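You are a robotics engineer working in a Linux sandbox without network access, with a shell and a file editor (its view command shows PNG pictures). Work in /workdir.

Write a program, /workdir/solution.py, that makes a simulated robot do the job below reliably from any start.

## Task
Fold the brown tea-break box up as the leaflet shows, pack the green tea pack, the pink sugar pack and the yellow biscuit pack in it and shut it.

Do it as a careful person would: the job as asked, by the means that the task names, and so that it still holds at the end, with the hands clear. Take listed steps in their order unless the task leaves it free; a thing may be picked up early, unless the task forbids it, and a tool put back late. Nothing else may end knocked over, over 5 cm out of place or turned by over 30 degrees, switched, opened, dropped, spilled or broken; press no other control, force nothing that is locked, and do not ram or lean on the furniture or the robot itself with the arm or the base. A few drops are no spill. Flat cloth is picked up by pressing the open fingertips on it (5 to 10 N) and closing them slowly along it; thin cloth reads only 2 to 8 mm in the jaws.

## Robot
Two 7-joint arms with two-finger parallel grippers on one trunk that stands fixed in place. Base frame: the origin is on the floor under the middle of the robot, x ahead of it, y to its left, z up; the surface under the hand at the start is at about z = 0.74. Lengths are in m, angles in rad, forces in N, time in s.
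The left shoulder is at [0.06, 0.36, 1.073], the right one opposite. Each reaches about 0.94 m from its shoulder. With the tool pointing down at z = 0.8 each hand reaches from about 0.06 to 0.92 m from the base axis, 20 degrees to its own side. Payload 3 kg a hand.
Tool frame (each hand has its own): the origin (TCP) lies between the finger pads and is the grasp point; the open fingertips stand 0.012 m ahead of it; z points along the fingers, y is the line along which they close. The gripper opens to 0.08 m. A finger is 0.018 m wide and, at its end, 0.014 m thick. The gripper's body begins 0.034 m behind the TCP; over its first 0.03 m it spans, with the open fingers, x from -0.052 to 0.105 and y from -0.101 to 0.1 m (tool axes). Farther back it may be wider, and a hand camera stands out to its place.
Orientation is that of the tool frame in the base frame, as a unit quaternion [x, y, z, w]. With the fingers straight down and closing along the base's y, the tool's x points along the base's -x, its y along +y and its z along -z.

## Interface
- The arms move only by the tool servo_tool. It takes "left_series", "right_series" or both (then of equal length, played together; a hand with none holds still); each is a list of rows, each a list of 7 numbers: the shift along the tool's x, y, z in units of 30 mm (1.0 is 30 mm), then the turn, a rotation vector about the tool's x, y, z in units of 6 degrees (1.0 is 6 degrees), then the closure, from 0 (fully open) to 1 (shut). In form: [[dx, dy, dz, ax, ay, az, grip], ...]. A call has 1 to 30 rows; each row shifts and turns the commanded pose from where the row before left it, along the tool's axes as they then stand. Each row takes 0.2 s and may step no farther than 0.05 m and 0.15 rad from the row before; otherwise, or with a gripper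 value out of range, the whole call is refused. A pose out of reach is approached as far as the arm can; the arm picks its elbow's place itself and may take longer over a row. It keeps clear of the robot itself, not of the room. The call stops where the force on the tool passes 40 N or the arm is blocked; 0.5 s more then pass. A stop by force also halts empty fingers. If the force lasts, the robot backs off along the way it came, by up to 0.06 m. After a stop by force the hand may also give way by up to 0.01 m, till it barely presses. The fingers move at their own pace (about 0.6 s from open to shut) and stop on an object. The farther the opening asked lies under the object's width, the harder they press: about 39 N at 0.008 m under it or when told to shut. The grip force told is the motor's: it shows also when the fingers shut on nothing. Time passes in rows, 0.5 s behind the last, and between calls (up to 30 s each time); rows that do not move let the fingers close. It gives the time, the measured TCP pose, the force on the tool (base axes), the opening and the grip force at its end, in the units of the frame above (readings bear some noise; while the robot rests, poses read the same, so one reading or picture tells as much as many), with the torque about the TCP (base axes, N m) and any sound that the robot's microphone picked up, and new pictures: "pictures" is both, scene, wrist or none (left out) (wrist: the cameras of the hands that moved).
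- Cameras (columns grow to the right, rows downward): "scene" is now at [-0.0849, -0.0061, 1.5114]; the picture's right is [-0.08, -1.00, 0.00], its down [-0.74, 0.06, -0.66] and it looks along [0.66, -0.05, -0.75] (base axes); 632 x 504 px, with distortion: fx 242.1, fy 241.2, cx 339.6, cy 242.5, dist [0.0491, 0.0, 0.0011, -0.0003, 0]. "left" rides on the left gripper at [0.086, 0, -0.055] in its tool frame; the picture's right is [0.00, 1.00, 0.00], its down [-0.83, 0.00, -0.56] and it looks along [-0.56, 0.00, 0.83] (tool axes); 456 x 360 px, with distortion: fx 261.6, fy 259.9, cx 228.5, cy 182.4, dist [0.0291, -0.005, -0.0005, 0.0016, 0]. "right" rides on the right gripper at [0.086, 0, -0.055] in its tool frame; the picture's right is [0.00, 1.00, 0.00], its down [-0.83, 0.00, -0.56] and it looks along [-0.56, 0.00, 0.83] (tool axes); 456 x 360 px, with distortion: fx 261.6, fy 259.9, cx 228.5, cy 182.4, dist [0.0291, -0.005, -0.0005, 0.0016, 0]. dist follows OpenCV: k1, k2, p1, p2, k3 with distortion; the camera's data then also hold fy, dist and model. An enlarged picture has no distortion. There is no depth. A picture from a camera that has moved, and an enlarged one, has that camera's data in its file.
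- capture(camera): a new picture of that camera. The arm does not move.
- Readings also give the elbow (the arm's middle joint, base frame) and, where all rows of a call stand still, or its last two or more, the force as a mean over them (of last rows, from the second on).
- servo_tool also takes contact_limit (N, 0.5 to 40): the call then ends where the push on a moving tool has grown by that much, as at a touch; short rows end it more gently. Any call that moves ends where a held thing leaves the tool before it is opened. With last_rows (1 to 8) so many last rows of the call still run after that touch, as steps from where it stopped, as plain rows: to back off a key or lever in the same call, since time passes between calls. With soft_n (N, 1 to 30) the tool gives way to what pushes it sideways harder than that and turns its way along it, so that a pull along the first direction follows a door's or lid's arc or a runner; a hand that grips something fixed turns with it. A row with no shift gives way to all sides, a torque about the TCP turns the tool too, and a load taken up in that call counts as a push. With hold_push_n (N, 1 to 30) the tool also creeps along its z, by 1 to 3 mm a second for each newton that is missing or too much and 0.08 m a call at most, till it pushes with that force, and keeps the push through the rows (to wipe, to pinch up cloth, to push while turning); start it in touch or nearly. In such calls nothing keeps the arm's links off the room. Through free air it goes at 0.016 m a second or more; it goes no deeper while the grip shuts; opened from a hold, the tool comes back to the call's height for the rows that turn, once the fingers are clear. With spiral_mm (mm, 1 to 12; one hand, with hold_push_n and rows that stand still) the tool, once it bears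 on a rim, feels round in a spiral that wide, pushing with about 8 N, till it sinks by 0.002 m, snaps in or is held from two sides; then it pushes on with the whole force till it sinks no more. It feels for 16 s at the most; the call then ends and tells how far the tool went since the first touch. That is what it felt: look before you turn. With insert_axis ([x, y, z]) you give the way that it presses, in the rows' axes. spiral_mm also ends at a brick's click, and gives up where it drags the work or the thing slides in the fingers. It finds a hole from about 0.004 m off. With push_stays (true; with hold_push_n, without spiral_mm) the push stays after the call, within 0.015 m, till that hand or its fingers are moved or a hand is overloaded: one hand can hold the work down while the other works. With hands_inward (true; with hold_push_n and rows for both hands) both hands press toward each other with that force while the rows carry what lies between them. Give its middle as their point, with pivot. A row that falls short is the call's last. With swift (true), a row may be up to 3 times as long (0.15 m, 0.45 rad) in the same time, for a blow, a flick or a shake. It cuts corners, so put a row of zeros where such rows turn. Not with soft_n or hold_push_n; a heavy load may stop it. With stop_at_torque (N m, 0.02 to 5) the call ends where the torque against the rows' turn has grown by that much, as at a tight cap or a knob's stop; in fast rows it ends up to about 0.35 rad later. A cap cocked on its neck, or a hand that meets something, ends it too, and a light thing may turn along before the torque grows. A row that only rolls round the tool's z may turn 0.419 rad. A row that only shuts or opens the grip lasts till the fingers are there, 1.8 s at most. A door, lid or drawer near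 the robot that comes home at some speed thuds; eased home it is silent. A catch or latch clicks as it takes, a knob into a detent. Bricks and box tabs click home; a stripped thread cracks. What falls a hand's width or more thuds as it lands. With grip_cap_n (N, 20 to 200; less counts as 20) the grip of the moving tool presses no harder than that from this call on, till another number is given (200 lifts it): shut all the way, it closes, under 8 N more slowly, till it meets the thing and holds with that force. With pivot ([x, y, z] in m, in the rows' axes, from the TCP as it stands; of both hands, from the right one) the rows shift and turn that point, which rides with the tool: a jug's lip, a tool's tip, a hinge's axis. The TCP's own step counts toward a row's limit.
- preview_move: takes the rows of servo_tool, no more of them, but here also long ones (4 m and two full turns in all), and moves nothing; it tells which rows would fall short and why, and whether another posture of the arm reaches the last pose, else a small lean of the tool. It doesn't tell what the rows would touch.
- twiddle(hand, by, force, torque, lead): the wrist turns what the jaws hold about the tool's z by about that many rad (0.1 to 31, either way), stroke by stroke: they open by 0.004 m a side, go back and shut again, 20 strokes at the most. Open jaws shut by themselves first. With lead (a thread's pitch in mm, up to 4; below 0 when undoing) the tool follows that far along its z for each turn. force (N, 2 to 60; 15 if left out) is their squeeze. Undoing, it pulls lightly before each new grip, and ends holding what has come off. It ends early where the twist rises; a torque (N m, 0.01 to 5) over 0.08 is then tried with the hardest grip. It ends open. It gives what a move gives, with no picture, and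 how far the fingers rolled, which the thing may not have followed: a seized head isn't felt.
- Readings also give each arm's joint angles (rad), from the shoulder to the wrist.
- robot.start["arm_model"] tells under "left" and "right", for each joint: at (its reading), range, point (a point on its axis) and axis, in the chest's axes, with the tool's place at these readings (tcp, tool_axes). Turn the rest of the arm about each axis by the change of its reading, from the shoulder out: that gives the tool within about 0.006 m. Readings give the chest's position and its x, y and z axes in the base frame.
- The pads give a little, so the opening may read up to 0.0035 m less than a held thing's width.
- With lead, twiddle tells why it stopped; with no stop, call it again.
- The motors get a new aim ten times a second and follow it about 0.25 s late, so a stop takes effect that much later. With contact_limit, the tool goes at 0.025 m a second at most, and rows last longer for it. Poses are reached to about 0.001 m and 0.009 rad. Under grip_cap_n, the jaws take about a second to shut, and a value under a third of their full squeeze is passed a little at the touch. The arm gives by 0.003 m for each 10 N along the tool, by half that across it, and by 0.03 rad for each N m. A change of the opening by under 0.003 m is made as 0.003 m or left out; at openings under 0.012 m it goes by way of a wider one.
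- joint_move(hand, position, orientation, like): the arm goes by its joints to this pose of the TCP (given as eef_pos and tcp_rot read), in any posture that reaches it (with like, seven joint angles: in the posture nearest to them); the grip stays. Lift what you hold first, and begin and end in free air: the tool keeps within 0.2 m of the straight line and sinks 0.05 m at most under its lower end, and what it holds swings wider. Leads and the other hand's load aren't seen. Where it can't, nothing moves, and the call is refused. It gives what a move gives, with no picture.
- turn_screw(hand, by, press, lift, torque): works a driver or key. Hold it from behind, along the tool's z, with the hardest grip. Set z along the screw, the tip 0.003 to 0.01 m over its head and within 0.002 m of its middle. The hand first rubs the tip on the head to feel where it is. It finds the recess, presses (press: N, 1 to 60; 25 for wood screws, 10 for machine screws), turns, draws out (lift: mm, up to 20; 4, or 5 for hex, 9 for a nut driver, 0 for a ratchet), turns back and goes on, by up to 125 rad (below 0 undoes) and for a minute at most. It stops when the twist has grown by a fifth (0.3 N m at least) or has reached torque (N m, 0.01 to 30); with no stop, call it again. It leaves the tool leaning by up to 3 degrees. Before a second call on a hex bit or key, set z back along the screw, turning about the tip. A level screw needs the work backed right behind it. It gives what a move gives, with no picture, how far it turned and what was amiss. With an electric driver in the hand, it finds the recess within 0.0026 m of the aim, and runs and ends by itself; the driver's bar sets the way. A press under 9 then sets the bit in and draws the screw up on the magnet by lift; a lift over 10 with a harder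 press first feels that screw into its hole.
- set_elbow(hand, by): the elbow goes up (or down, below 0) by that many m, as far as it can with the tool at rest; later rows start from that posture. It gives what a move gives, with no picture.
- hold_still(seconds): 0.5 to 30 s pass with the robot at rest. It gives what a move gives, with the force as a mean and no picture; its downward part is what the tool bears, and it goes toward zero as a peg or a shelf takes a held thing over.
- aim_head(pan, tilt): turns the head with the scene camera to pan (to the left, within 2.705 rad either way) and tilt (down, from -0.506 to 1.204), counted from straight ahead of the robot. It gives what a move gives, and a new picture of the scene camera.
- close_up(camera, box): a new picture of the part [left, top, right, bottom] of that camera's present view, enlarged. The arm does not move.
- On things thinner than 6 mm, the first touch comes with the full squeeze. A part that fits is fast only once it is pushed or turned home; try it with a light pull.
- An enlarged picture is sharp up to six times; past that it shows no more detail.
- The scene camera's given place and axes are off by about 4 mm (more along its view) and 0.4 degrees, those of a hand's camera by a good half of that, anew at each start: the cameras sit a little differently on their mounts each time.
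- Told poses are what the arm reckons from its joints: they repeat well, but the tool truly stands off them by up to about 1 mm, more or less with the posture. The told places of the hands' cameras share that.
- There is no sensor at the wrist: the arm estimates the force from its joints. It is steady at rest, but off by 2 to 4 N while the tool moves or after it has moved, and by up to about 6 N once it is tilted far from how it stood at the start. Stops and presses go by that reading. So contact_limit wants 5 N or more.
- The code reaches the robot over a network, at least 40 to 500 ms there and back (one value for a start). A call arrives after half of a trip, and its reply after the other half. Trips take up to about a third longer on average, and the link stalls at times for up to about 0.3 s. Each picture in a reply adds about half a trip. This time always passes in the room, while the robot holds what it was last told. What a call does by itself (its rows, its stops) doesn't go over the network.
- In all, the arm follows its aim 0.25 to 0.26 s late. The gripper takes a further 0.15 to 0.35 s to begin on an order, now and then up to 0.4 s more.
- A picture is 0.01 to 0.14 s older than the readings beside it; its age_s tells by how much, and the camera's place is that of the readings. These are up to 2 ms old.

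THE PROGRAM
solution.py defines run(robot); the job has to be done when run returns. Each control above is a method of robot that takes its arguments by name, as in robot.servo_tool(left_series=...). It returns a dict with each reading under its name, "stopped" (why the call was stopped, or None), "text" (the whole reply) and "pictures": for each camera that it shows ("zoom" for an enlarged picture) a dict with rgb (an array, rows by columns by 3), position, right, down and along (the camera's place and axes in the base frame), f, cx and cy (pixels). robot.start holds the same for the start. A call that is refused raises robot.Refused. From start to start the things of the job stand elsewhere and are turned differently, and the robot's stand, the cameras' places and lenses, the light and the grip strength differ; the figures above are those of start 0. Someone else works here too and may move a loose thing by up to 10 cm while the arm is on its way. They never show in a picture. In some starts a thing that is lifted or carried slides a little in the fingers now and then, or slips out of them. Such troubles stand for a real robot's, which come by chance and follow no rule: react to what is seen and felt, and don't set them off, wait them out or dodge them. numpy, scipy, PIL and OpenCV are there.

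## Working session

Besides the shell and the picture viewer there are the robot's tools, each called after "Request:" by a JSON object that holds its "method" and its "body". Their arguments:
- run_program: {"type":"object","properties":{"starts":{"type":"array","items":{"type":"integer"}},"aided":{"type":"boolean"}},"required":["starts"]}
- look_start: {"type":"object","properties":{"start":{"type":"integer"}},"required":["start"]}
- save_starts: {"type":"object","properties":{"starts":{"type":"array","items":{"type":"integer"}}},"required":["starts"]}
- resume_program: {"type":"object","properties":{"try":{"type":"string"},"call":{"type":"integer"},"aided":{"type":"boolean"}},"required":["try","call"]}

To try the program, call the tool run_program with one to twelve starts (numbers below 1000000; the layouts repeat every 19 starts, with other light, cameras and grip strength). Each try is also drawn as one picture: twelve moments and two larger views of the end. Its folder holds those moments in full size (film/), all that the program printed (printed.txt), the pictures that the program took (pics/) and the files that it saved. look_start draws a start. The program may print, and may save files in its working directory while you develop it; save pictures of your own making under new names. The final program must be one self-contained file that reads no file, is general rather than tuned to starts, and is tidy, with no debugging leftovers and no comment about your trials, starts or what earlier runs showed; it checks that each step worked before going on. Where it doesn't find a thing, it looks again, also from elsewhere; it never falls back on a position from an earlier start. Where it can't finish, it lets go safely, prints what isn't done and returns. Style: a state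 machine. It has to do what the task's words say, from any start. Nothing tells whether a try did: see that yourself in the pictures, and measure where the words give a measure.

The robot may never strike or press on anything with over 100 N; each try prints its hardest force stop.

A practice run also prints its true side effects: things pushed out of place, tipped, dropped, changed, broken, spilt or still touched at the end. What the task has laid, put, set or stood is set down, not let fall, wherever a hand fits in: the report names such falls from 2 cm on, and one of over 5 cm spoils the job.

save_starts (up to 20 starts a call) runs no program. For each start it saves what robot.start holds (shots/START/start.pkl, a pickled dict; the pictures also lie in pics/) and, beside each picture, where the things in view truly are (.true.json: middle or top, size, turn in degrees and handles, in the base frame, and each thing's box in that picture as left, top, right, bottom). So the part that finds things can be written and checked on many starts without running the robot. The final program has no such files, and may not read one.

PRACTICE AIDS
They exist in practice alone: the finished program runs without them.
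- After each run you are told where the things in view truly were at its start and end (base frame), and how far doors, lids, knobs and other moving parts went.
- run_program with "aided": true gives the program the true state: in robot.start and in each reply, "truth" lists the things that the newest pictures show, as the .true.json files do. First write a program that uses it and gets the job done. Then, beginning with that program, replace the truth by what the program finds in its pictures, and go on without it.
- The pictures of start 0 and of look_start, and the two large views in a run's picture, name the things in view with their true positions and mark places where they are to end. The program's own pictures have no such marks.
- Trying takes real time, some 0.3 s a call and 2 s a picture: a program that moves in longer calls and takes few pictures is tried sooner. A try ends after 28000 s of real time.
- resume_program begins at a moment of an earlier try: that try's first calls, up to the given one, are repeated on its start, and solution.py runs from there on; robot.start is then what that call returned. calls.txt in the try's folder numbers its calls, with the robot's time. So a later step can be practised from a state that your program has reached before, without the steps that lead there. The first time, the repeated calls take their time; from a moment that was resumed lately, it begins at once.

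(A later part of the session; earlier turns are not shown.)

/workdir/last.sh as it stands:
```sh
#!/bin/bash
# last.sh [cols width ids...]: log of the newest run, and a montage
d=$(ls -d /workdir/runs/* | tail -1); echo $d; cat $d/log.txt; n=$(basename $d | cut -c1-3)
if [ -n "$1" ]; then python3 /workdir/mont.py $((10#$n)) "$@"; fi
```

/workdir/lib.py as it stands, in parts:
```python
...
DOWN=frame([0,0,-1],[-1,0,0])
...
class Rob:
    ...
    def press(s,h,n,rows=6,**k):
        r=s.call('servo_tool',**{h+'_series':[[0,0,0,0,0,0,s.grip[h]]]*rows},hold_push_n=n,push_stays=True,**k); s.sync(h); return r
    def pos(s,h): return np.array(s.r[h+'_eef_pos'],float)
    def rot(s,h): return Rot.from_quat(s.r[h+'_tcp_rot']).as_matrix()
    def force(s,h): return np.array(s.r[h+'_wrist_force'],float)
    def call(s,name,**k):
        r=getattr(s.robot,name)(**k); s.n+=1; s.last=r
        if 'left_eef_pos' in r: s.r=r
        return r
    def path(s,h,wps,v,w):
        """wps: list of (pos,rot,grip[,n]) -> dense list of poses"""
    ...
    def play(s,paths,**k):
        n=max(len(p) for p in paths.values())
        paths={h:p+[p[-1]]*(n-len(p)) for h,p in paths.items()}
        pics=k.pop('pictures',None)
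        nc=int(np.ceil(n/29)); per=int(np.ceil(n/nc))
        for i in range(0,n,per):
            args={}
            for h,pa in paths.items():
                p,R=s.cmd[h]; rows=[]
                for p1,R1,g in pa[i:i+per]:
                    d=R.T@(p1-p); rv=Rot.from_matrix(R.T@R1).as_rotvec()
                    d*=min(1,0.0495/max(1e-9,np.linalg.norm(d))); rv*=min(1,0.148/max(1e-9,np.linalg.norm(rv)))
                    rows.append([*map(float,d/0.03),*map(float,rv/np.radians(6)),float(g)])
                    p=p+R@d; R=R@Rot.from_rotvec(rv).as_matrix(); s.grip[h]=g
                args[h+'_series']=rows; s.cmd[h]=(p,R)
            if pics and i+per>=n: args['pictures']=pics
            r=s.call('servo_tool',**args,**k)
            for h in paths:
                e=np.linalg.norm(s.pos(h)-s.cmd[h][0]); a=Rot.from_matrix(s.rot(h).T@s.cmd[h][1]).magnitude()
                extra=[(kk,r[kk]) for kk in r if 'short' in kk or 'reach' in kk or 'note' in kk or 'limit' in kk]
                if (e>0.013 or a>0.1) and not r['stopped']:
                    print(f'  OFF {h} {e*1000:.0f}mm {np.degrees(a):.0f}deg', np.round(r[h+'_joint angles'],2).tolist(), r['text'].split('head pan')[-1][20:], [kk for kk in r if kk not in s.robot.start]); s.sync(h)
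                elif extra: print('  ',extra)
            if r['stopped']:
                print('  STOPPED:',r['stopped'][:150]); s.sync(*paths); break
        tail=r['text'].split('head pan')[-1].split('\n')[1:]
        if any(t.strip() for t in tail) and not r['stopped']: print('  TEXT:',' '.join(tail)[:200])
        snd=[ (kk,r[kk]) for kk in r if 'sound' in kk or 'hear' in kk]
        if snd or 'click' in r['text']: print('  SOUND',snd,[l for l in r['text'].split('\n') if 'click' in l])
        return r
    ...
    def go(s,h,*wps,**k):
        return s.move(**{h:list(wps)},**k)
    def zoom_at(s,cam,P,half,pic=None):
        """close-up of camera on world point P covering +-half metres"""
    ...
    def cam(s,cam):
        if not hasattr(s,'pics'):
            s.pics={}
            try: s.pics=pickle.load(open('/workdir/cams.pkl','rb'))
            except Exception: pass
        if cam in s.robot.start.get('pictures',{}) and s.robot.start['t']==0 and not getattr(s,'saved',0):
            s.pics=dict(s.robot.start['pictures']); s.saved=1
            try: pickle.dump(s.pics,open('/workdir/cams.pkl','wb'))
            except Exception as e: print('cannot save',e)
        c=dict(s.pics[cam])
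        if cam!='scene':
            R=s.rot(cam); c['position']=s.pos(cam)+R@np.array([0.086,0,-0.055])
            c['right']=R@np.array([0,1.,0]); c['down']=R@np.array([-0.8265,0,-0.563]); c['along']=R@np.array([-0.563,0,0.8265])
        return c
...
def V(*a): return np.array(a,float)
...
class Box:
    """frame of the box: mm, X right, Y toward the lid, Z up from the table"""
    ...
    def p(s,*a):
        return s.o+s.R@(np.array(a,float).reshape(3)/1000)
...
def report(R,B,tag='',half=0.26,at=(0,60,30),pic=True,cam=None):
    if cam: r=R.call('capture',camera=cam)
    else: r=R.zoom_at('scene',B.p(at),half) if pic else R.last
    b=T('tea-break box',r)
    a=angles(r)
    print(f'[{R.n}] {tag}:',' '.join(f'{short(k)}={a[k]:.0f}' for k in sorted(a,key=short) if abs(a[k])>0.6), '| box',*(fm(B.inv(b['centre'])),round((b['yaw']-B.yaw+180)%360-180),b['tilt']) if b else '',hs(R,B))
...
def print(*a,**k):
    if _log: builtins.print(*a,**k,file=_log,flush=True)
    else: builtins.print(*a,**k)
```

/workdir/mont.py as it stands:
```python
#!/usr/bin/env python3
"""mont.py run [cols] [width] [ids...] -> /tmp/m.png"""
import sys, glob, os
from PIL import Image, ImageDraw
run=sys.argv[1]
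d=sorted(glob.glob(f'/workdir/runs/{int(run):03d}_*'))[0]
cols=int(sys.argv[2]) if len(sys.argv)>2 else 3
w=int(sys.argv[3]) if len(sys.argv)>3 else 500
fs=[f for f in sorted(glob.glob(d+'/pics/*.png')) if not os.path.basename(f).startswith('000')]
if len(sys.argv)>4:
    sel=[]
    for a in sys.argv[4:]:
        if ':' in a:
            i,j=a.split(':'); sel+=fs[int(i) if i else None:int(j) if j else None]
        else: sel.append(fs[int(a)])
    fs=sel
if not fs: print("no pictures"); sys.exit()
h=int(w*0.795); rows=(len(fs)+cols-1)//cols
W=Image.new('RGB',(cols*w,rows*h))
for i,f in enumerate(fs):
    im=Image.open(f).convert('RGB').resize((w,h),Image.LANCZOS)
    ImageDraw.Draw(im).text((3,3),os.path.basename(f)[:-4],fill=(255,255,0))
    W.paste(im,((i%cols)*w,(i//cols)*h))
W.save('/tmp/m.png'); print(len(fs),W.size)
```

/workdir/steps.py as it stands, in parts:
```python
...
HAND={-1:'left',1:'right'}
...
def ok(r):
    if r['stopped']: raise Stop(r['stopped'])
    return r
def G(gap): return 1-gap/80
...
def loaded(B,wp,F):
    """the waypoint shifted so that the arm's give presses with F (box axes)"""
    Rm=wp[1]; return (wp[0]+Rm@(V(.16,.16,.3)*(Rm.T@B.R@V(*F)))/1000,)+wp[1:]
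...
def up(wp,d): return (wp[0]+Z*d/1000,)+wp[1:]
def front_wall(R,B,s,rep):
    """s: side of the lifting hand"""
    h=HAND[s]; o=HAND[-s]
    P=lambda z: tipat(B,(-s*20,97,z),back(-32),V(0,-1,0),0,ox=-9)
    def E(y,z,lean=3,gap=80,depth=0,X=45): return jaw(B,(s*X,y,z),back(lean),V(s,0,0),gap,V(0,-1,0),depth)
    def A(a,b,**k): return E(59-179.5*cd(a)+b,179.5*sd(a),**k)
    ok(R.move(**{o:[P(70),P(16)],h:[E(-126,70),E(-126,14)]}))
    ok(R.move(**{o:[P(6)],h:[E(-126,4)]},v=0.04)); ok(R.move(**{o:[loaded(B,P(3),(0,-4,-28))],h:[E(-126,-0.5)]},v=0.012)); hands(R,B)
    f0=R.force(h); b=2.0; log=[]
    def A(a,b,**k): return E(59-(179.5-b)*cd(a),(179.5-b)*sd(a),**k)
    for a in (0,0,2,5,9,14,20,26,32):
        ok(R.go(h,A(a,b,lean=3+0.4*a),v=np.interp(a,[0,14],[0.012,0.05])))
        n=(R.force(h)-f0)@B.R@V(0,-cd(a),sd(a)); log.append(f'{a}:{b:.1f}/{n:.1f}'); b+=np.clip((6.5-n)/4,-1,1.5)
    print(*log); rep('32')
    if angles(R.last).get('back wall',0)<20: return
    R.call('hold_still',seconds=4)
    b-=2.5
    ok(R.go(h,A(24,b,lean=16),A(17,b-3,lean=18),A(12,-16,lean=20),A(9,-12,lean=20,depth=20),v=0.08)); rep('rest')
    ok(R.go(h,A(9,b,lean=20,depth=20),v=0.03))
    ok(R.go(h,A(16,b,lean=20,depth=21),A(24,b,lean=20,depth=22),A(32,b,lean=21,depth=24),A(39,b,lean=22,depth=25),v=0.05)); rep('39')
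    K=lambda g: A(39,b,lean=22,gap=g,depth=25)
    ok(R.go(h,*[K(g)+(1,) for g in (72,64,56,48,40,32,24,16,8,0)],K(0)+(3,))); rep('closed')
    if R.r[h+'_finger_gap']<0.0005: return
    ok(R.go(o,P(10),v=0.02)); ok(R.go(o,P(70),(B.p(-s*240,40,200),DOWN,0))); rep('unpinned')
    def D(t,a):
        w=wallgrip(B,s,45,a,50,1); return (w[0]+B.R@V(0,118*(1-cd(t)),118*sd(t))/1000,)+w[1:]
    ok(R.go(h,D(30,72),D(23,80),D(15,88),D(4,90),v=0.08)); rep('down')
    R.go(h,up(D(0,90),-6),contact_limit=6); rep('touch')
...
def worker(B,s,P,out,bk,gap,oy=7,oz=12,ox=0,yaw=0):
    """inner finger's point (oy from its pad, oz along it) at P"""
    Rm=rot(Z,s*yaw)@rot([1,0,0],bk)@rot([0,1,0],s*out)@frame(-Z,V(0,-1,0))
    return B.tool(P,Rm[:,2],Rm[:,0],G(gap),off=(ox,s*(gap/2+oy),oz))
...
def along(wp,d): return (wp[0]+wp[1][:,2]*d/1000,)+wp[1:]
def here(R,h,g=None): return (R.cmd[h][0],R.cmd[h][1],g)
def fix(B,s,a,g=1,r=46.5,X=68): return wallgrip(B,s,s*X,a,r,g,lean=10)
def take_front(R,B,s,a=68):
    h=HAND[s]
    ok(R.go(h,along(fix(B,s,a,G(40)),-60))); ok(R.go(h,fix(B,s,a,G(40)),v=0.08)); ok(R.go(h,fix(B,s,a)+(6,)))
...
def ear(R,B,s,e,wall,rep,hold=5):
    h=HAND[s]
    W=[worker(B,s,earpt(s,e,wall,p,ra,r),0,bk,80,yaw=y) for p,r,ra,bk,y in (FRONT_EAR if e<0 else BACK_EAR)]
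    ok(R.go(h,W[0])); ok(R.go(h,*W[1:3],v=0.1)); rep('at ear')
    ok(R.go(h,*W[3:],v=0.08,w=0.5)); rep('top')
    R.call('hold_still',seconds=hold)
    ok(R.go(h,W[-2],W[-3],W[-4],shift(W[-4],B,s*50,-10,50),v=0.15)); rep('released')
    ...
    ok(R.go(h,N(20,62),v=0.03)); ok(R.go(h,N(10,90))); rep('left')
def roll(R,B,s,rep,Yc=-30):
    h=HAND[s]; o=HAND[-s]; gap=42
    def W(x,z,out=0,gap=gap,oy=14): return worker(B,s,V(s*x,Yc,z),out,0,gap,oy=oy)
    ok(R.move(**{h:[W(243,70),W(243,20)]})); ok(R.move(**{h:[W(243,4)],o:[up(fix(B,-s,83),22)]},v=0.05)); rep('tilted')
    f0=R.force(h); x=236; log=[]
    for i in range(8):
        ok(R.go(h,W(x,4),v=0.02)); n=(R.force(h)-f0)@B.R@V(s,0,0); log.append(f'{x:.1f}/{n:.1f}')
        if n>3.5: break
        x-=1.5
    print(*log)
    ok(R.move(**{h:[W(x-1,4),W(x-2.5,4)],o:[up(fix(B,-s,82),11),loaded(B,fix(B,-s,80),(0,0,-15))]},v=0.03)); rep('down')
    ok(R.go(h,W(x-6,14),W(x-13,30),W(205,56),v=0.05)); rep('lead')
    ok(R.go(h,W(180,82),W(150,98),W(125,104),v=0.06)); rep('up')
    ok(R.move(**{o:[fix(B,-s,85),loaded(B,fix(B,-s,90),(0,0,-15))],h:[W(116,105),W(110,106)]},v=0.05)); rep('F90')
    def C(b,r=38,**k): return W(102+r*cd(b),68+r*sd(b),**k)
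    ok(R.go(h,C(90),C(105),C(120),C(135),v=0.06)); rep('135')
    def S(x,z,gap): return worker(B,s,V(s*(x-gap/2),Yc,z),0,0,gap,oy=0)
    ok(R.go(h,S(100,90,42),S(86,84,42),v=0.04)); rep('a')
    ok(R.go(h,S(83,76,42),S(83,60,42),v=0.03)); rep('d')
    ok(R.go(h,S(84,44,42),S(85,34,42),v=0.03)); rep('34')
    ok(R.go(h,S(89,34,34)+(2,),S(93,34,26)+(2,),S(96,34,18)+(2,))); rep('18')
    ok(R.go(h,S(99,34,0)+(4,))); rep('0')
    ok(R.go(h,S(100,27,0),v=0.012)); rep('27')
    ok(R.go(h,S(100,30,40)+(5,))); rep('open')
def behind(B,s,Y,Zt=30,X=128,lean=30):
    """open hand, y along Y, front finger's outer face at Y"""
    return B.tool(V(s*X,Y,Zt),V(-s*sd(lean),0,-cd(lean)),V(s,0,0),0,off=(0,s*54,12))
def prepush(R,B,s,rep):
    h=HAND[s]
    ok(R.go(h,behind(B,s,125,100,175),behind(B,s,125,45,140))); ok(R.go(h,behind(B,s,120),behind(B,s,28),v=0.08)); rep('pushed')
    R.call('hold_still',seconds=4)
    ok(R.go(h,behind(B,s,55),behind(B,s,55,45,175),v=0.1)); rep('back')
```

```bash
cd /workdir; cat > solution.py <<'EOF'
import sys; sys.path.insert(0,'/workdir')
from steps import *
def run(robot):
    R=Rob(robot); R.cam('scene')
    B=Box(.53,0.05,-90); s=1; h='right'
    R.cmd['left']=loaded(B,fix(B,-1,90),(0,0,-15))[:2]
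    def rep(tag):
        r=R.r; print(r['text'][:r['text'].find('left_eef')][:300].replace('\n','|'),[k for k in r if k not in robot.start], r['right_grip_force'])
        R.zoom_at('left',B.p(90,0,15),0.06); report(R,B,tag,pic=False)
    def S(x,z,gap): return worker(B,s,V(s*(x-gap/2),-30,z),0,0,gap,oy=0)
    try:
        R.cmd['right']=S(96,32,18)[:2]; R.grip[h]=G(18)
        ok(R.go(h,S(99,32,0)+(4,))); rep('0')
        R.call('hold_still',seconds=3); rep('held')
        ok(R.go(h,S(101,32,0)+(2,))); rep('x')
        ok(R.go(h,S(101,36,0),v=0.012)); rep('up')
        ok(R.go(h,S(101,26,0),v=0.012)); rep('down')
        ok(R.go(h,S(101,32,0),v=0.012)); rep('up')
        ok(R.go(h,S(101,32,40)+(5,))); rep('open')
    except Stop: rep('stop')
EOF
```

```text
(no output)
```

Request:
{"method": "resume_program", "body": {"try": "049_start1", "call": 119, "aided": true}}

```text
start 1: the program ran to its end; ended at 188 s after 14 calls; force stops 0; side effects: tea mailer front is still touched; tea mailer right inner is still touched; picture: runs/050_start1/film.png
truly, at the start (base frame, m): brown tea-break box middle [0.456, 0.022, 0.741], turned -88.0 degrees; green tea pack middle [0.764, 0.262, 0.749], turned 165.0 degrees; brown tea-break box inside top [0.46, 0.022, 0.743], turned -88.0 degrees; pink sugar pack middle [0.527, -0.311, 0.748], turned -104.0 degrees; yellow biscuit pack middle [0.62, -0.225, 0.749], turned 92.0 degrees; brown tea-break box right lid wing middle [0.639, -0.088, 0.741], turned to 0.0 degrees (shut 90.0, open 0.0); brown tea-break box right inner wall middle [0.462, -0.182, 0.741], turned to 0.0 degrees (shut 90.0, open 0.0); brown tea-break box right back ear middle [0.549, -0.102, 0.741], turned to 0.0 degrees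 (shut 90.0, open 0.0); brown tea-break box left back ear middle [0.541, 0.15, 0.741], turned to 0.0 degrees (shut 90.0, open 0.0); brown tea-break box right wall top middle [0.461, -0.148, 0.741], turned to 0.0 degrees (shut 90.0, open 0.0); brown tea-break box left lid wing middle [0.633, 0.142, 0.741], turned to 0.0 degrees (shut 90.0, open 0.0); brown tea-break box left outer wall middle [0.452, 0.157, 0.741], turned to -0.0 degrees (shut 90.0, open 0.0); brown tea-break box left wall top middle [0.451, 0.191, 0.741], turned to 0.0 degrees (shut 90.0, open 0.0); brown tea-break box back wall middle [0.547, 0.024, 0.741], turned to -0.0 degrees (shut 90.0, open 0.0); brown tea-break box right outer wall middle [0.46, -0.113, 0.741], turned to -0.0 degrees (shut 90.0, open 0.0); brown tea-break box left inner wall middle [0.45, 0.226, 0.741], turned to 0.0 degrees (shut 90.0, open 0.0)
truly, at the end (base frame, m): brown tea-break box middle [0.53, 0.049, 0.741], turned -90.0 degrees; brown tea-break box inside top [0.534, 0.049, 0.743], turned -90.0 degrees; pink sugar pack middle [0.527, -0.311, 0.748], turned -104.0 degrees; yellow biscuit pack middle [0.62, -0.225, 0.749], turned 92.0 degrees; brown tea-break box right front ear middle [0.496, -0.051, 0.772], turned to 89.4 degrees (shut 90.0, open 0.0); brown tea-break box right outer wall middle [0.53, -0.055, 0.773], turned to 88.0 degrees (shut 90.0, open 0.0); brown tea-break box right inner wall middle [0.53, -0.036, 0.779], turned to 86.1 degrees (shut 90.0, open 0.0); brown tea-break box right wall top middle [0.53, -0.053, 0.806], turned to 69.1 degrees (shut 90.0, open 0.0); brown tea-break box left front ear middle [0.471, 0.176, 0.772], turned to -0.0 degrees (shut 90.0, open 0.0); brown tea-break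 box right back ear middle [0.564, -0.051, 0.773], turned to 89.3 degrees (shut 90.0, open 0.0); brown tea-break box front wall middle [0.47, 0.05, 0.773], turned to 89.3 degrees (shut 90.0, open 0.0); brown tea-break box left outer wall middle [0.53, 0.184, 0.742], turned to 0.6 degrees (shut 90.0, open 0.0); brown tea-break box left wall top middle [0.53, 0.219, 0.742], turned to -0.2 degrees (shut 90.0, open 0.0); brown tea-break box back wall middle [0.591, 0.049, 0.773], turned to 86.2 degrees (shut 90.0, open 0.0); brown tea-break box left inner wall middle [0.53, 0.254, 0.742], turned to 0.1 degrees (shut 90.0, open 0.0); brown tea-break box lid middle [0.597, 0.049, 0.862], turned to -0.0 degrees (shut 90.0, open 0.0)
truly, parts that move: brown tea-break box right lid wing turns from 90 (shut) to 0 (open) degrees: 0 at the start, 0 to 6.5 on the way, 6.4 at the end; brown tea-break box right inner wall turns from 90 (shut) to 0 (open) degrees: 0 at the start, 0 to 110.4 on the way, 86.1 at the end; brown tea-break box right back ear turns from 90 (shut) to 0 (open) degrees: 0 at the start, 0 to 89.8 on the way, 89.3 at the end; brown tea-break box left back ear turns from 90 (shut) to 0 (open) degrees: 0 at the start, 0 to 0 on the way, 0 at the end; brown tea-break box right wall top turns from 90 (shut) to 0 (open) degrees: 0 at the start, 0 to 97.5 on the way, 69.1 at the end; brown tea-break box left lid wing turns from 90 (shut) to 0 (open) degrees: 0 at the start, 0 to 0 on the way, 0 at the end; brown tea-break box left outer wall turns from 90 (shut) to 0 (open) degrees: -0 at the start, -0 to 0.6 on the way, 0.6 at the end; brown tea-break box left wall top turns from 90 (shut) to 0 (open) degrees: 0 at the start, -0.2 to 0 on the way, -0.2 at the end
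```

```bash
cd /workdir; ./last.sh 4 400
```

```text
/workdir/runs/050_start1
t: 174.7| ["right joints allow a turn about the tool's z of"] 22.5
[2] 0: B=86 F=89 rBe=89 rFe=90 rI=83 rLw=6 rO=89 rT=84 | box (1,-1,1) 0 0 | l(-63.5,-59.8,29.0) F(3,-5,5) g2.9 | r(97.6,-30.1,32.6) F(-5,-0,2) g16.9 e-0.22
t: 178.4| ['left_mean force', 'right_mean force'] 17.5
[4] held: B=86 F=89 rBe=89 rFe=90 rI=93 rLw=6 rO=89 rT=77 | box (1,-0,1) 0 0 | l(-63.5,-59.8,28.9) F(2,-5,7) g2.9 | r(98.3,-30.1,33.0) F(-4,0,2) g14.8 e-0.22
t: 180.3| ["right joints allow a turn about the tool's z of"] 28.0
[6] x: B=86 F=89 rBe=90 rFe=90 rI=110 rLw=6 rO=90 rT=70 | box (1,-1,1) 0 0 | l(-63.3,-59.9,28.9) F(3,-4,4) g2.9 | r(101.0,-30.0,33.5) F(-4,-1,5) g9.0 e-0.22
t: 181.4| ["right joints allow a turn about the tool's z of"] 28.2
[8] up: B=86 F=89 rBe=90 rFe=90 rI=110 rLw=6 rO=90 rT=70 | box (1,-1,2) 0 0 | l(-63.0,-59.7,28.8) F(3,-5,6) g2.9 | r(101.5,-30.5,34.6) F(-5,0,-2) g9.0 e-0.22
t: 183.2| ["right joints allow a turn about the tool's z of"] 27.6
[10] down: B=86 F=89 rBe=90 rFe=90 rI=110 rLw=6 rO=90 rT=70 | box (1,-0,1) 0 0 | l(-63.1,-59.6,28.6) F(4,-3,5) g2.9 | r(101.3,-30.1,33.6) F(1,-6,19) g9.0 e-0.22
t: 184.5| ["right joints allow a turn about the tool's z of"] 28.1
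[12] up: B=86 F=89 rBe=90 rFe=90 rI=110 rLw=6 rO=90 rT=70 | box (1,-0,1) 0 0 | l(-63.1,-59.6,28.6) F(4,-3,4) g2.9 | r(101.3,-30.0,33.6) F(-3,-2,6) g9.0 e-0.22
t: 187.6| ['left_mean force', 'right_mean force', "right joints allow a turn about the tool's z of"] 0.2
[14] open: B=86 F=89 rBe=89 rFe=89 rI=86 rLw=6 rO=88 rT=69 | box (1,-0,2) 0 0 | l(-63.6,-59.6,28.6) F(3,-4,6) g2.9 | r(101.1,-30.1,33.8) F(-0,-0,1) g40.3 e-0.22
8 (1600, 636)
```

View /tmp/m.png

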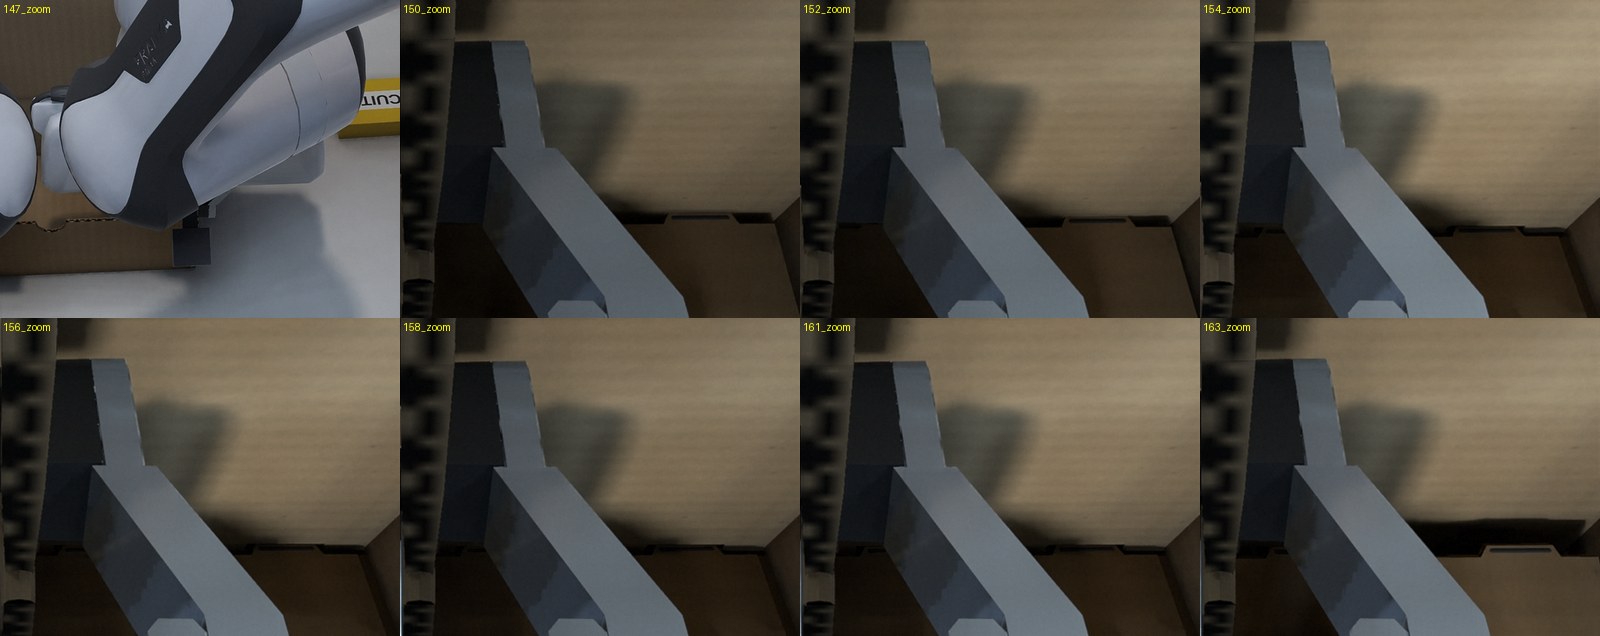

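```bash
cd /workdir; cat > solution.py <<'EOF'
import sys; sys.path.insert(0,'/workdir')
from steps import *
def run(robot):
    R=Rob(robot); R.cam('scene')
    B=Box(.53,0.05,-90); s=1; h='right'
    R.cmd['left']=loaded(B,fix(B,-1,90),(0,0,-15))[:2]
    def rep(tag):
        r=R.r; print('   ',[(k,r[k]) for k in r if k not in robot.start and 'mean' not in k and 'allow' not in k], r['right_grip_force'])
        R.zoom_at('left',B.p(90,0,15),0.06); report(R,B,tag,pic=False)
    def S(x,z,gap): return worker(B,s,V(s*(x-gap/2),-30,z),0,0,gap,oy=0)
    try:
        R.cmd['right']=S(87,32,50)[:2]; R.grip[h]=G(50)
        ok(R.go(h,S(87,24,50),v=0.03))
        ok(R.go(h,S(89,24,34)+(3,),S(93,24,26)+(2,),S(96,24,18)+(2,))); rep('18')
        ok(R.go(h,S(100,24,0)+(4,))); rep('0')
        R.call('hold_still',seconds=2); rep('held')
        ok(R.go(h,S(100,18,0),v=0.012)); rep('18')
        ok(R.go(h,S(100,13,0),v=0.012)); rep('13')
        ok(R.go(h,S(100,13,14)+(5,))); rep('14')
        ok(R.go(h,S(100,13,40)+(5,))); rep('open')
        ok(R.go(h,S(100,30,40),v=0.03)); rep('up')
    except Stop: rep('stop')
EOF
```

```text
(no output)
```

Request:
{"method": "resume_program", "body": {"try": "049_start1", "call": 117, "aided": true}}

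```text
start 1: the program ran to its end; ended at 187 s after 17 calls; force stops 0; side effects: tea mailer front is still touched; picture: runs/051_start1/film.png
truly, at the start (base frame, m): brown tea-break box middle [0.456, 0.022, 0.741], turned -88.0 degrees; green tea pack middle [0.764, 0.262, 0.749], turned 165.0 degrees; brown tea-break box inside top [0.46, 0.022, 0.743], turned -88.0 degrees; pink sugar pack middle [0.527, -0.311, 0.748], turned -104.0 degrees; yellow biscuit pack middle [0.62, -0.225, 0.749], turned 92.0 degrees; brown tea-break box right lid wing middle [0.639, -0.088, 0.741], turned to 0.0 degrees (shut 90.0, open 0.0); brown tea-break box right inner wall middle [0.462, -0.182, 0.741], turned to 0.0 degrees (shut 90.0, open 0.0); brown tea-break box right back ear middle [0.549, -0.102, 0.741], turned to 0.0 degrees (shut 90.0, open 0.0); brown tea-break box left back ear middle [0.541, 0.15, 0.741], turned to 0.0 degrees (shut 90.0, open 0.0); brown tea-break box right wall top middle [0.461, -0.148, 0.741], turned to 0.0 degrees (shut 90.0, open 0.0); brown tea-break box left lid wing middle [0.633, 0.142, 0.741], turned to 0.0 degrees (shut 90.0, open 0.0); brown tea-break box left outer wall middle [0.452, 0.157, 0.741], turned to -0.0 degrees (shut 90.0, open 0.0); brown tea-break box left wall top middle [0.451, 0.191, 0.741], turned to 0.0 degrees (shut 90.0, open 0.0); brown tea-break box back wall middle [0.547, 0.024, 0.741], turned to -0.0 degrees (shut 90.0, open 0.0); brown tea-break box right outer wall middle [0.46, -0.113, 0.741], turned to -0.0 degrees (shut 90.0, open 0.0); brown tea-break box left inner wall middle [0.45, 0.226, 0.741], turned to 0.0 degrees (shut 90.0, open 0.0)
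truly, at the end (base frame, m): brown tea-break box middle [0.53, 0.05, 0.741], turned -90.0 degrees; brown tea-break box inside top [0.534, 0.05, 0.743], turned -90.0 degrees; pink sugar pack middle [0.527, -0.311, 0.748], turned -104.0 degrees; yellow biscuit pack middle [0.62, -0.225, 0.749], turned 92.0 degrees; brown tea-break box right front ear middle [0.497, -0.05, 0.772], turned to 89.5 degrees (shut 90.0, open 0.0); brown tea-break box right inner wall middle [0.53, -0.046, 0.774], turned to 97.6 degrees (shut 90.0, open 0.0); brown tea-break box right outer wall middle [0.53, -0.053, 0.773], turned to 89.6 degrees (shut 90.0, open 0.0); brown tea-break box right wall top middle [0.53, -0.05, 0.805], turned to 81.7 degrees (shut 90.0, open 0.0); brown tea-break box left front ear middle [0.471, 0.176, 0.772], turned to -0.0 degrees (shut 90.0, open 0.0); brown tea-break box right back ear middle [0.564, -0.05, 0.773], turned to 89.5 degrees (shut 90.0, open 0.0); brown tea-break box front wall middle [0.471, 0.05, 0.773], turned to 89.9 degrees (shut 90.0, open 0.0); brown tea-break box left outer wall middle [0.53, 0.185, 0.742], turned to 0.6 degrees (shut 90.0, open 0.0); brown tea-break box left wall top middle [0.53, 0.22, 0.742], turned to -0.2 degrees (shut 90.0, open 0.0); brown tea-break box back wall middle [0.59, 0.05, 0.773], turned to 88.0 degrees (shut 90.0, open 0.0); brown tea-break box left inner wall middle [0.53, 0.254, 0.742], turned to 0.1 degrees (shut 90.0, open 0.0); brown tea-break box lid middle [0.593, 0.05, 0.862], turned to -0.0 degrees (shut 90.0, open 0.0)
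truly, parts that move: brown tea-break box right lid wing turns from 90 (shut) to 0 (open) degrees: 0 at the start, 0 to 6.5 on the way, 6.4 at the end; brown tea-break box right inner wall turns from 90 (shut) to 0 (open) degrees: 0 at the start, 0 to 109.3 on the way, 97.6 at the end; brown tea-break box right back ear turns from 90 (shut) to 0 (open) degrees: 0 at the start, 0 to 89.8 on the way, 89.5 at the end; brown tea-break box left back ear turns from 90 (shut) to 0 (open) degrees: 0 at the start, 0 to 0 on the way, 0 at the end; brown tea-break box right wall top turns from 90 (shut) to 0 (open) degrees: 0 at the start, 0 to 91.9 on the way, 81.7 at the end; brown tea-break box left lid wing turns from 90 (shut) to 0 (open) degrees: 0 at the start, 0 to 0 on the way, 0 at the end; brown tea-break box left outer wall turns from 90 (shut) to 0 (open) degrees: -0 at the start, -0 to 0.6 on the way, 0.6 at the end; brown tea-break box left wall top turns from 90 (shut) to 0 (open) degrees: 0 at the start, -0.2 to 0 on the way, -0.2 at the end
```

```bash
cd /workdir; ./last.sh 4 400
```

```text
/workdir/runs/051_start1
    [] 9.4
[3] 18: B=86 F=90 rBe=89 rFe=90 rI=75 rLw=6 rO=89 rT=90 | box (-0,-1,1) 0 0 | l(-64.1,-60.0,29.0) F(1,-6,8) g2.9 | r(94.9,-30.2,24.6) F(-4,-0,1) g20.9 e-0.22
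    [] 28.1
[5] 0: B=86 F=89 rBe=90 rFe=90 rI=109 rLw=6 rO=90 rT=71 | box (0,0,1) 0 0 | l(-64.1,-59.7,28.6) F(2,-6,9) g2.9 | r(100.1,-29.4,26.1) F(-2,-3,8) g9.0 e-0.22
    [] 27.8
[7] held: B=86 F=89 rBe=90 rFe=90 rI=109 rLw=6 rO=90 rT=71 | box (0,0,1) 0 0 | l(-64.1,-59.7,28.5) F(2,-5,5) g2.9 | r(100.1,-29.3,26.1) F(-2,-3,8) g9.0 e-0.22
    [] 28.0
[9] 18: B=86 F=90 rBe=90 rFe=90 rI=109 rLw=6 rO=90 rT=71 | box (0,0,1) 0 0 | l(-64.1,-59.6,28.5) F(1,-6,8) g2.9 | r(100.1,-29.3,26.1) F(1,-6,18) g9.0 e-0.22
  TEXT: heard: click, click
  SOUND [('heard', 'click, click')] ['heard: click, click']
    [('heard', 'click, click')] 27.6
[11] 13: B=86 F=90 rBe=90 rFe=90 rI=100 rLw=6 rO=90 rT=80 | box (0,0,1) 0 0 | l(-64.2,-59.5,28.5) F(1,-4,5) g2.9 | r(100.3,-29.2,25.0) F(3,-7,29) g9.4 e-0.22
    [] 0.0
[13] 14: B=88 F=90 rBe=90 rFe=90 rI=99 rLw=6 rO=90 rT=80 | box (0,0,2) 0 0 | l(-64.3,-59.2,28.5) F(2,-6,8) g2.9 | r(100.4,-28.9,25.0) F(-0,-1,1) g14.0 e-0.22
    [] 0.1
[15] open: B=88 F=90 rBe=90 rFe=90 rI=99 rLw=6 rO=90 rT=80 | box (0,0,2) 0 0 | l(-64.3,-59.2,28.5) F(1,-5,6) g2.9 | r(100.5,-29.0,25.1) F(-1,-1,0) g40.3 e-0.22
    [] 0.0
[17] up: B=88 F=90 rBe=90 rFe=90 rI=98 rLw=6 rO=90 rT=82 | box (0,0,2) 0 0 | l(-64.4,-59.2,28.4) F(1,-5,8) g2.9 | r(101.1,-30.1,29.7) F(-0,-1,1) g40.3 e-0.22
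9 (1600, 954)
```

```bash
cd /workdir
python3 - <<'EOF'
s=open('/workdir/steps.py').read()
i=s.index("    ok(R.go(h,S(83,76,42),S(83,60,42)"); j=s.index("def behind")
s=s[:i]+'''    ok(R.go(h,S(87,76,50),S(87,60,50),v=0.03)); rep('60')
    ok(R.go(h,S(87,24,50),v=0.04)); rep('24')
    ok(R.go(h,S(89,24,34)+(3,),S(93,24,26)+(2,),S(96,24,18)+(2,),S(100,24,0)+(6,))); rep('0')
    for z in (18,15,13,11):
        r=ok(R.go(h,S(100,z,0),v=0.012)); rep(z)
        if 'heard' in r or R.force(h)[2]>31: break
    ok(R.go(h,S(100,22,0),v=0.03)); ok(R.go(h,S(100,24,30)+(4,),S(100,90,30))); rep('open')
def leave_front(R,B,s,a):
    h=HAND[s]
    ok(R.go(h,fix(B,s,a),v=0.03)); ok(R.go(h,fix(B,s,a,G(30))+(4,),along(fix(B,s,a,G(30)),-70)))
'''+s[j:]
s=s.replace("behind(B,s,120),behind(B,s,28)","behind(B,s,120),behind(B,s,42)").replace("behind(B,s,55),behind(B,s,55,45,175)","behind(B,s,65),behind(B,s,65,45,175)")
open('/workdir/steps.py','w').write(s)
s=open('/workdir/lib.py').read()
i=s.index("        tail=r['text']"); j=s.index("        return r\n    def move")
s=s[:i]+s[j:]
s=s.replace("        if 'left_eef_pos' in r: s.r=r\n","        if 'left_eef_pos' in r: s.r=r\n        if 'heard' in r: print('  HEARD',r['heard'])\n")
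open('/workdir/lib.py','w').write(s)
EOF
cat > solution.py <<'EOF'
import sys; sys.path.insert(0,'/workdir')
from steps import *
def run(robot):
    R=Rob(robot); R.cam('scene')
    B=Box(.53,0.05,-90)
    R.cmd['left']=loaded(B,fix(B,-1,90),(0,0,-15))[:2]
    def rep(tag): report(R,B,tag,half=0.15,at=(-110,0,60))
    def no(tag): pass
    try:
        ok(R.go('right',up(here(R,'right'),80),(B.p(200,-40,150),DOWN,0)))
        leave_front(R,B,-1,90)
        ok(R.go('left',behind(B,-1,0,110,200)))
        take_front(R,B,1,90); ok(R.go('right',loaded(B,fix(B,1,90),(0,0,-22)),v=0.012)); rep('swapped')
        prepush(R,B,-1,rep)
        ok(R.go('left',(B.p(-230,-30,130),DOWN,0)))
        ear(R,B,-1,-1,90,no)
        ear(R,B,-1,1,90,rep)
        roll(R,B,-1,rep)
    except Stop: rep('stop')
EOF
python3 - <<'EOF'
s=open('/workdir/steps.py').read()
s=s.replace("up(fix(B,-s,83),22)","up(fix(B,-s,a+3),22)").replace("up(fix(B,-s,82),11),loaded(B,fix(B,-s,80),(0,0,-15))","up(fix(B,-s,a+2),11),loaded(B,fix(B,-s,a),(0,0,-15))").replace("def roll(R,B,s,rep,Yc=-30):","def roll(R,B,s,rep,Yc=-30,a=80):").replace("o:[fix(B,-s,85),loaded","o:[fix(B,-s,(a+90)/2),loaded")
open('/workdir/steps.py','w').write(s)
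EOF
sed -i 's/roll(R,B,-1,rep)/roll(R,B,-1,rep,a=92)/' solution.py; grep -n "fix(B,-s" steps.py
```

```text
113:    ok(R.move(**{h:[W(243,70),W(243,20)]})); ok(R.move(**{h:[W(243,4)],o:[up(fix(B,-s,a+3),22)]},v=0.05)); rep('tilted')
120:    ok(R.move(**{h:[W(x-1,4),W(x-2.5,4)],o:[up(fix(B,-s,a+2),11),loaded(B,fix(B,-s,a),(0,0,-15))]},v=0.03)); rep('down')
123:    ok(R.move(**{o:[fix(B,-s,(a+90)/2),loaded(B,fix(B,-s,90),(0,0,-15))],h:[W(116,105),W(110,106)]},v=0.05)); rep('F90')
```

Request:
{"method": "resume_program", "body": {"try": "051_start1", "call": 134, "aided": true}}

```text
start 1: the program ran to its end; ended at 273 s after 62 calls; force stops 0; side effects: tea mailer front is still touched; picture: runs/052_start1/film.png
truly, at the start (base frame, m): brown tea-break box middle [0.456, 0.022, 0.741], turned -88.0 degrees; green tea pack middle [0.764, 0.262, 0.749], turned 165.0 degrees; brown tea-break box inside top [0.46, 0.022, 0.743], turned -88.0 degrees; pink sugar pack middle [0.527, -0.311, 0.748], turned -104.0 degrees; yellow biscuit pack middle [0.62, -0.225, 0.749], turned 92.0 degrees; brown tea-break box right lid wing middle [0.639, -0.088, 0.741], turned to 0.0 degrees (shut 90.0, open 0.0); brown tea-break box right inner wall middle [0.462, -0.182, 0.741], turned to 0.0 degrees (shut 90.0, open 0.0); brown tea-break box right back ear middle [0.549, -0.102, 0.741], turned to 0.0 degrees (shut 90.0, open 0.0); brown tea-break box left back ear middle [0.541, 0.15, 0.741], turned to 0.0 degrees (shut 90.0, open 0.0); brown tea-break box right wall top middle [0.461, -0.148, 0.741], turned to 0.0 degrees (shut 90.0, open 0.0); brown tea-break box left lid wing middle [0.633, 0.142, 0.741], turned to 0.0 degrees (shut 90.0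, open 0.0); brown tea-break box left outer wall middle [0.452, 0.157, 0.741], turned to -0.0 degrees (shut 90.0, open 0.0); brown tea-break box left wall top middle [0.451, 0.191, 0.741], turned to 0.0 degrees (shut 90.0, open 0.0); brown tea-break box back wall middle [0.547, 0.024, 0.741], turned to -0.0 degrees (shut 90.0, open 0.0); brown tea-break box right outer wall middle [0.46, -0.113, 0.741], turned to -0.0 degrees (shut 90.0, open 0.0); brown tea-break box left inner wall middle [0.45, 0.226, 0.741], turned to 0.0 degrees (shut 90.0, open 0.0)
truly, at the end (base frame, m): brown tea-break box middle [0.529, 0.055, 0.742], turned -90.0 degrees; brown tea-break box inside top [0.533, 0.055, 0.744], turned -90.0 degrees; pink sugar pack middle [0.527, -0.311, 0.748], turned -104.0 degrees; yellow biscuit pack middle [0.62, -0.225, 0.749], turned 92.0 degrees; brown tea-break box right front ear middle [0.497, -0.045, 0.773], turned to 89.5 degrees (shut 90.0, open 0.0); brown tea-break box right inner wall middle [0.53, -0.042, 0.775], turned to 91.0 degrees (shut 90.0, open 0.0); brown tea-break box right outer wall middle [0.53, -0.049, 0.775], turned to 89.6 degrees (shut 90.0, open 0.0); brown tea-break box right wall top middle [0.53, -0.045, 0.806], turned to 88.3 degrees (shut 90.0, open 0.0); brown tea-break box front wall middle [0.47, 0.054, 0.774], turned to 89.9 degrees (shut 90.0, open 0.0); brown tea-break box left front ear middle [0.473, 0.18, 0.771], turned to 6.8 degrees (shut 90.0, open 0.0); brown tea-break box left back ear middle [0.564, 0.168, 0.771], turned to 60.7 degrees (shut 90.0, open 0.0); brown tea-break box left outer wall middle [0.529, 0.19, 0.742], turned to 0.8 degrees (shut 90.0, open 0.0); brown tea-break box left wall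 top middle [0.528, 0.224, 0.743], turned to 25.4 degrees (shut 90.0, open 0.0); brown tea-break box lid middle [0.586, 0.056, 0.863], turned to 0.6 degrees (shut 90.0, open 0.0); brown tea-break box left inner wall middle [0.528, 0.255, 0.759], turned to 0.7 degrees (shut 90.0, open 0.0); brown tea-break box back wall middle [0.588, 0.055, 0.774], turned to 90.7 degrees (shut 90.0, open 0.0)
truly, parts that move: brown tea-break box right lid wing turns from 90 (shut) to 0 (open) degrees: 0 at the start, 0 to 0 on the way, 0 at the end; brown tea-break box right inner wall turns from 90 (shut) to 0 (open) degrees: 0 at the start, 0 to 109.3 on the way, 91 at the end; brown tea-break box right back ear turns from 90 (shut) to 0 (open) degrees: 0 at the start, 0 to 89.5 on the way, 89.5 at the end; brown tea-break box left back ear turns from 90 (shut) to 0 (open) degrees: 0 at the start, -35.3 to 103.6 on the way, 60.7 at the end; brown tea-break box right wall top turns from 90 (shut) to 0 (open) degrees: 0 at the start, 0 to 91.9 on the way, 88.3 at the end; brown tea-break box left lid wing turns from 90 (shut) to 0 (open) degrees: 0 at the start, -1.3 to 0 on the way, -1 at the end; brown tea-break box left outer wall turns from 90 (shut) to 0 (open) degrees: -0 at the start, -2.1 to 2.3 on the way, 0.8 at the end; brown tea-break box left wall top turns from 90 (shut) to 0 (open) degrees: 0 at the start, -0.6 to 47.4 on the way, 25.4 at the end
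```

```bash
cd /workdir; ./last.sh 4 400
```

```text
/workdir/runs/052_start1
[9] swapped: B=89 F=90 lBe=-35 lLw=-1 rFe=90 rI=91 rO=90 rT=89 | box (-16,4,5) -2 2 | l(-198.7,52.5,104.7) F(1,-1,-0) g79.9 | r(65.7,-58.1,36.1) F(2,-2,17) g3.2 e-0.24
[12] pushed: B=88 F=91 lBe=39 lLw=-1 rFe=90 rI=91 rO=90 rT=89 | box (-21,-6,6) 3 2 | l(-132.8,98.1,26.2) F(-6,9,-0) g78.5 | r(65.1,-60.1,36.0) F(3,-5,18) g2.9 e-0.24
[15] back: B=89 F=91 lBe=8 lLw=-1 rFe=90 rI=91 rO=90 rT=89 | box (-17,-1,3) 0 1 | l(-174.8,117.6,38.9) F(2,-2,-1) g79.9 | r(64.7,-59.1,35.6) F(0,-2,15) g2.9 e-0.24
[24] at ear: B=90 F=90 lBe=7 lLw=-1 rFe=90 rI=91 rO=90 rT=88 | box (-5,0,2) 0 0 | l(-197.4,94.1,34.1) F(1,-2,-0) g79.9 | r(65.6,-59.2,30.3) F(-1,-1,4) g2.9 e-0.24
  OFF left 30mm 6deg [0.88, 0.66, -0.47, 2.57, 0.05, -0.57, 0.49] 46] ['left hand out of reach, approached as far as the arm can', "left joints allow a turn about the tool's z of"]
[26] top: B=91 F=90 lBe=104 lFe=7 lLw=-1 rFe=90 rI=91 rO=90 rT=88 | box (-3,1,2) -1 0 | l(-150.4,20.5,33.1) F(-1,-5,-0) g79.9 | r(66.0,-58.8,30.3) F(1,1,4) g2.9 e-0.24
[29] released: B=91 F=90 lBe=61 lFe=7 lLw=-1 rFe=90 rI=91 rO=90 rT=88 | box (-5,0,2) 0 0 | l(-228.3,17.9,88.0) F(2,-0,-1) g79.9 | r(65.4,-59.2,30.3) F(-0,-0,3) g2.9 e-0.24
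[32] tilted: B=91 F=90 lFe=7 lO=-2 rFe=90 rI=91 rO=90 rT=88 | box (-4,0,23) 0 5 | l(-278.1,-29.5,4.6) F(-0,-1,1) g42.1 | r(65.9,-56.1,57.5) F(1,1,-2) g2.9 e-0.26
236.0/5.9
[35] down: B=91 F=91 lFe=7 lI=7 lO=2 lT=7 rFe=90 rI=91 rO=90 rT=88 | box (-2,1,3) 1 1 | l(-271.1,-29.1,5.1) F(-8,-1,1) g41.0 | r(67.4,-57.3,32.8) F(8,-1,4) g2.9 e-0.25
[37] lead: B=91 F=91 lBe=61 lFe=7 lI=14 lO=2 lT=47 rFe=90 rI=91 rO=90 rT=88 | box (-4,0,2) 0 0 | l(-240.7,-29.8,55.6) F(-1,-1,-4) g41.8 | r(65.3,-57.6,31.8) F(2,-1,2) g2.9 e-0.25
[39] up: B=91 F=91 lBe=61 lFe=7 lI=1 lLw=-1 lT=26 rFe=90 rI=91 rO=90 rT=88 | box (-4,0,2) 0 0 | l(-160.2,-29.2,104.6) F(-2,-2,0) g42.1 | r(65.3,-57.7,31.7) F(1,-1,2) g2.9 e-0.25
[41] F90: B=91 F=90 lBe=61 lFe=7 lI=1 lLw=-1 lO=1 lT=26 rFe=90 rI=91 rO=90 rT=88 | box (-4,0,3) 0 1 | l(-145.0,-30.1,106.6) F(-1,-3,-1) g42.1 | r(65.4,-59.3,32.0) F(-0,0,2) g2.9 e-0.25
[43] 135: B=91 F=90 lBe=61 lFe=7 lI=1 lO=1 lT=25 rFe=90 rI=91 rO=90 rT=88 | box (-4,0,3) 0 1 | l(-110.5,-30.2,94.6) F(-3,-3,1) g42.1 | r(65.3,-59.3,32.0) F(-0,-0,2) g2.9 e-0.25
[45] a: B=91 F=90 lBe=61 lFe=7 lI=1 lO=1 lT=25 rFe=90 rI=91 rO=90 rT=88 | box (-4,0,3) 0 1 | l(-86.2,-29.9,84.2) F(-3,-0,1) g42.1 | r(65.3,-59.3,32.0) F(-0,0,2) g2.9 e-0.25
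[47] 60: B=91 F=90 lFe=7 lI=1 lO=1 lT=25 rFe=90 rI=91 rO=90 rT=88 | box (-4,0,3) 0 1 | l(-87.4,-29.7,60.7) F(-2,-0,0) g50.0 | r(65.3,-59.3,31.9) F(-0,-0,2) g2.9 e-0.25
[49] 24: B=91 F=90 lFe=7 lI=1 lO=1 lT=25 rFe=90 rI=91 rO=90 rT=88 | box (-4,0,2) 0 1 | l(-87.5,-29.6,24.1) F(-0,-3,1) g50.0 | r(65.4,-59.3,31.9) F(0,-0,2) g2.9 e-0.25
[51] 0: B=91 F=90 lFe=7 lI=1 lO=1 lT=25 rFe=90 rI=91 rO=90 rT=88 | box (-4,0,2) 0 1 | l(-100.2,-30.0,24.0) F(-0,-2,-1) | r(65.4,-59.3,31.9) F(-0,-0,2) g2.9 e-0.25
[53] 18: B=91 F=90 lFe=7 lI=1 lO=1 lT=25 rFe=90 rI=91 rO=90 rT=88 | box (-4,0,2) 0 1 | l(-100.2,-29.4,17.9) F(-1,-2,1) | r(65.3,-59.3,31.9) F(-0,-0,2) g2.9 e-0.25
[55] 15: B=91 F=90 lFe=7 lI=1 lO=1 lT=25 rFe=90 rI=91 rO=90 rT=88 | box (-4,0,2) 0 1 | l(-100.5,-29.8,15.0) F(-0,-2,2) | r(65.4,-59.3,31.8) F(-0,0,2) g2.9 e-0.25
[57] 13: B=91 F=90 lFe=7 lI=1 lO=1 lT=25 rFe=90 rI=91 rO=90 rT=88 | box (-4,0,2) 0 1 | l(-100.5,-29.7,13.1) F(-0,-2,2) | r(65.4,-59.3,31.8) F(-0,-0,2) g2.9 e-0.25
[59] 11: B=91 F=90 lFe=7 lI=1 lO=1 lT=25 rFe=90 rI=91 rO=90 rT=88 | box (-4,0,2) 0 1 | l(-100.2,-29.6,11.2) F(-0,-3,2) | r(65.4,-59.3,31.8) F(-0,-0,2) g2.9 e-0.25
[62] open: B=91 F=90 lBe=61 lFe=7 lI=1 lO=1 lT=25 rFe=90 rI=91 rO=90 rT=88 | box (-5,-1,2) 0 0 | l(-100.5,-30.1,90.9) F(0,-2,-0) g29.9 | r(65.3,-59.5,31.8) F(0,-1,0) g2.9 e-0.25
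22 (1600, 1908)
```

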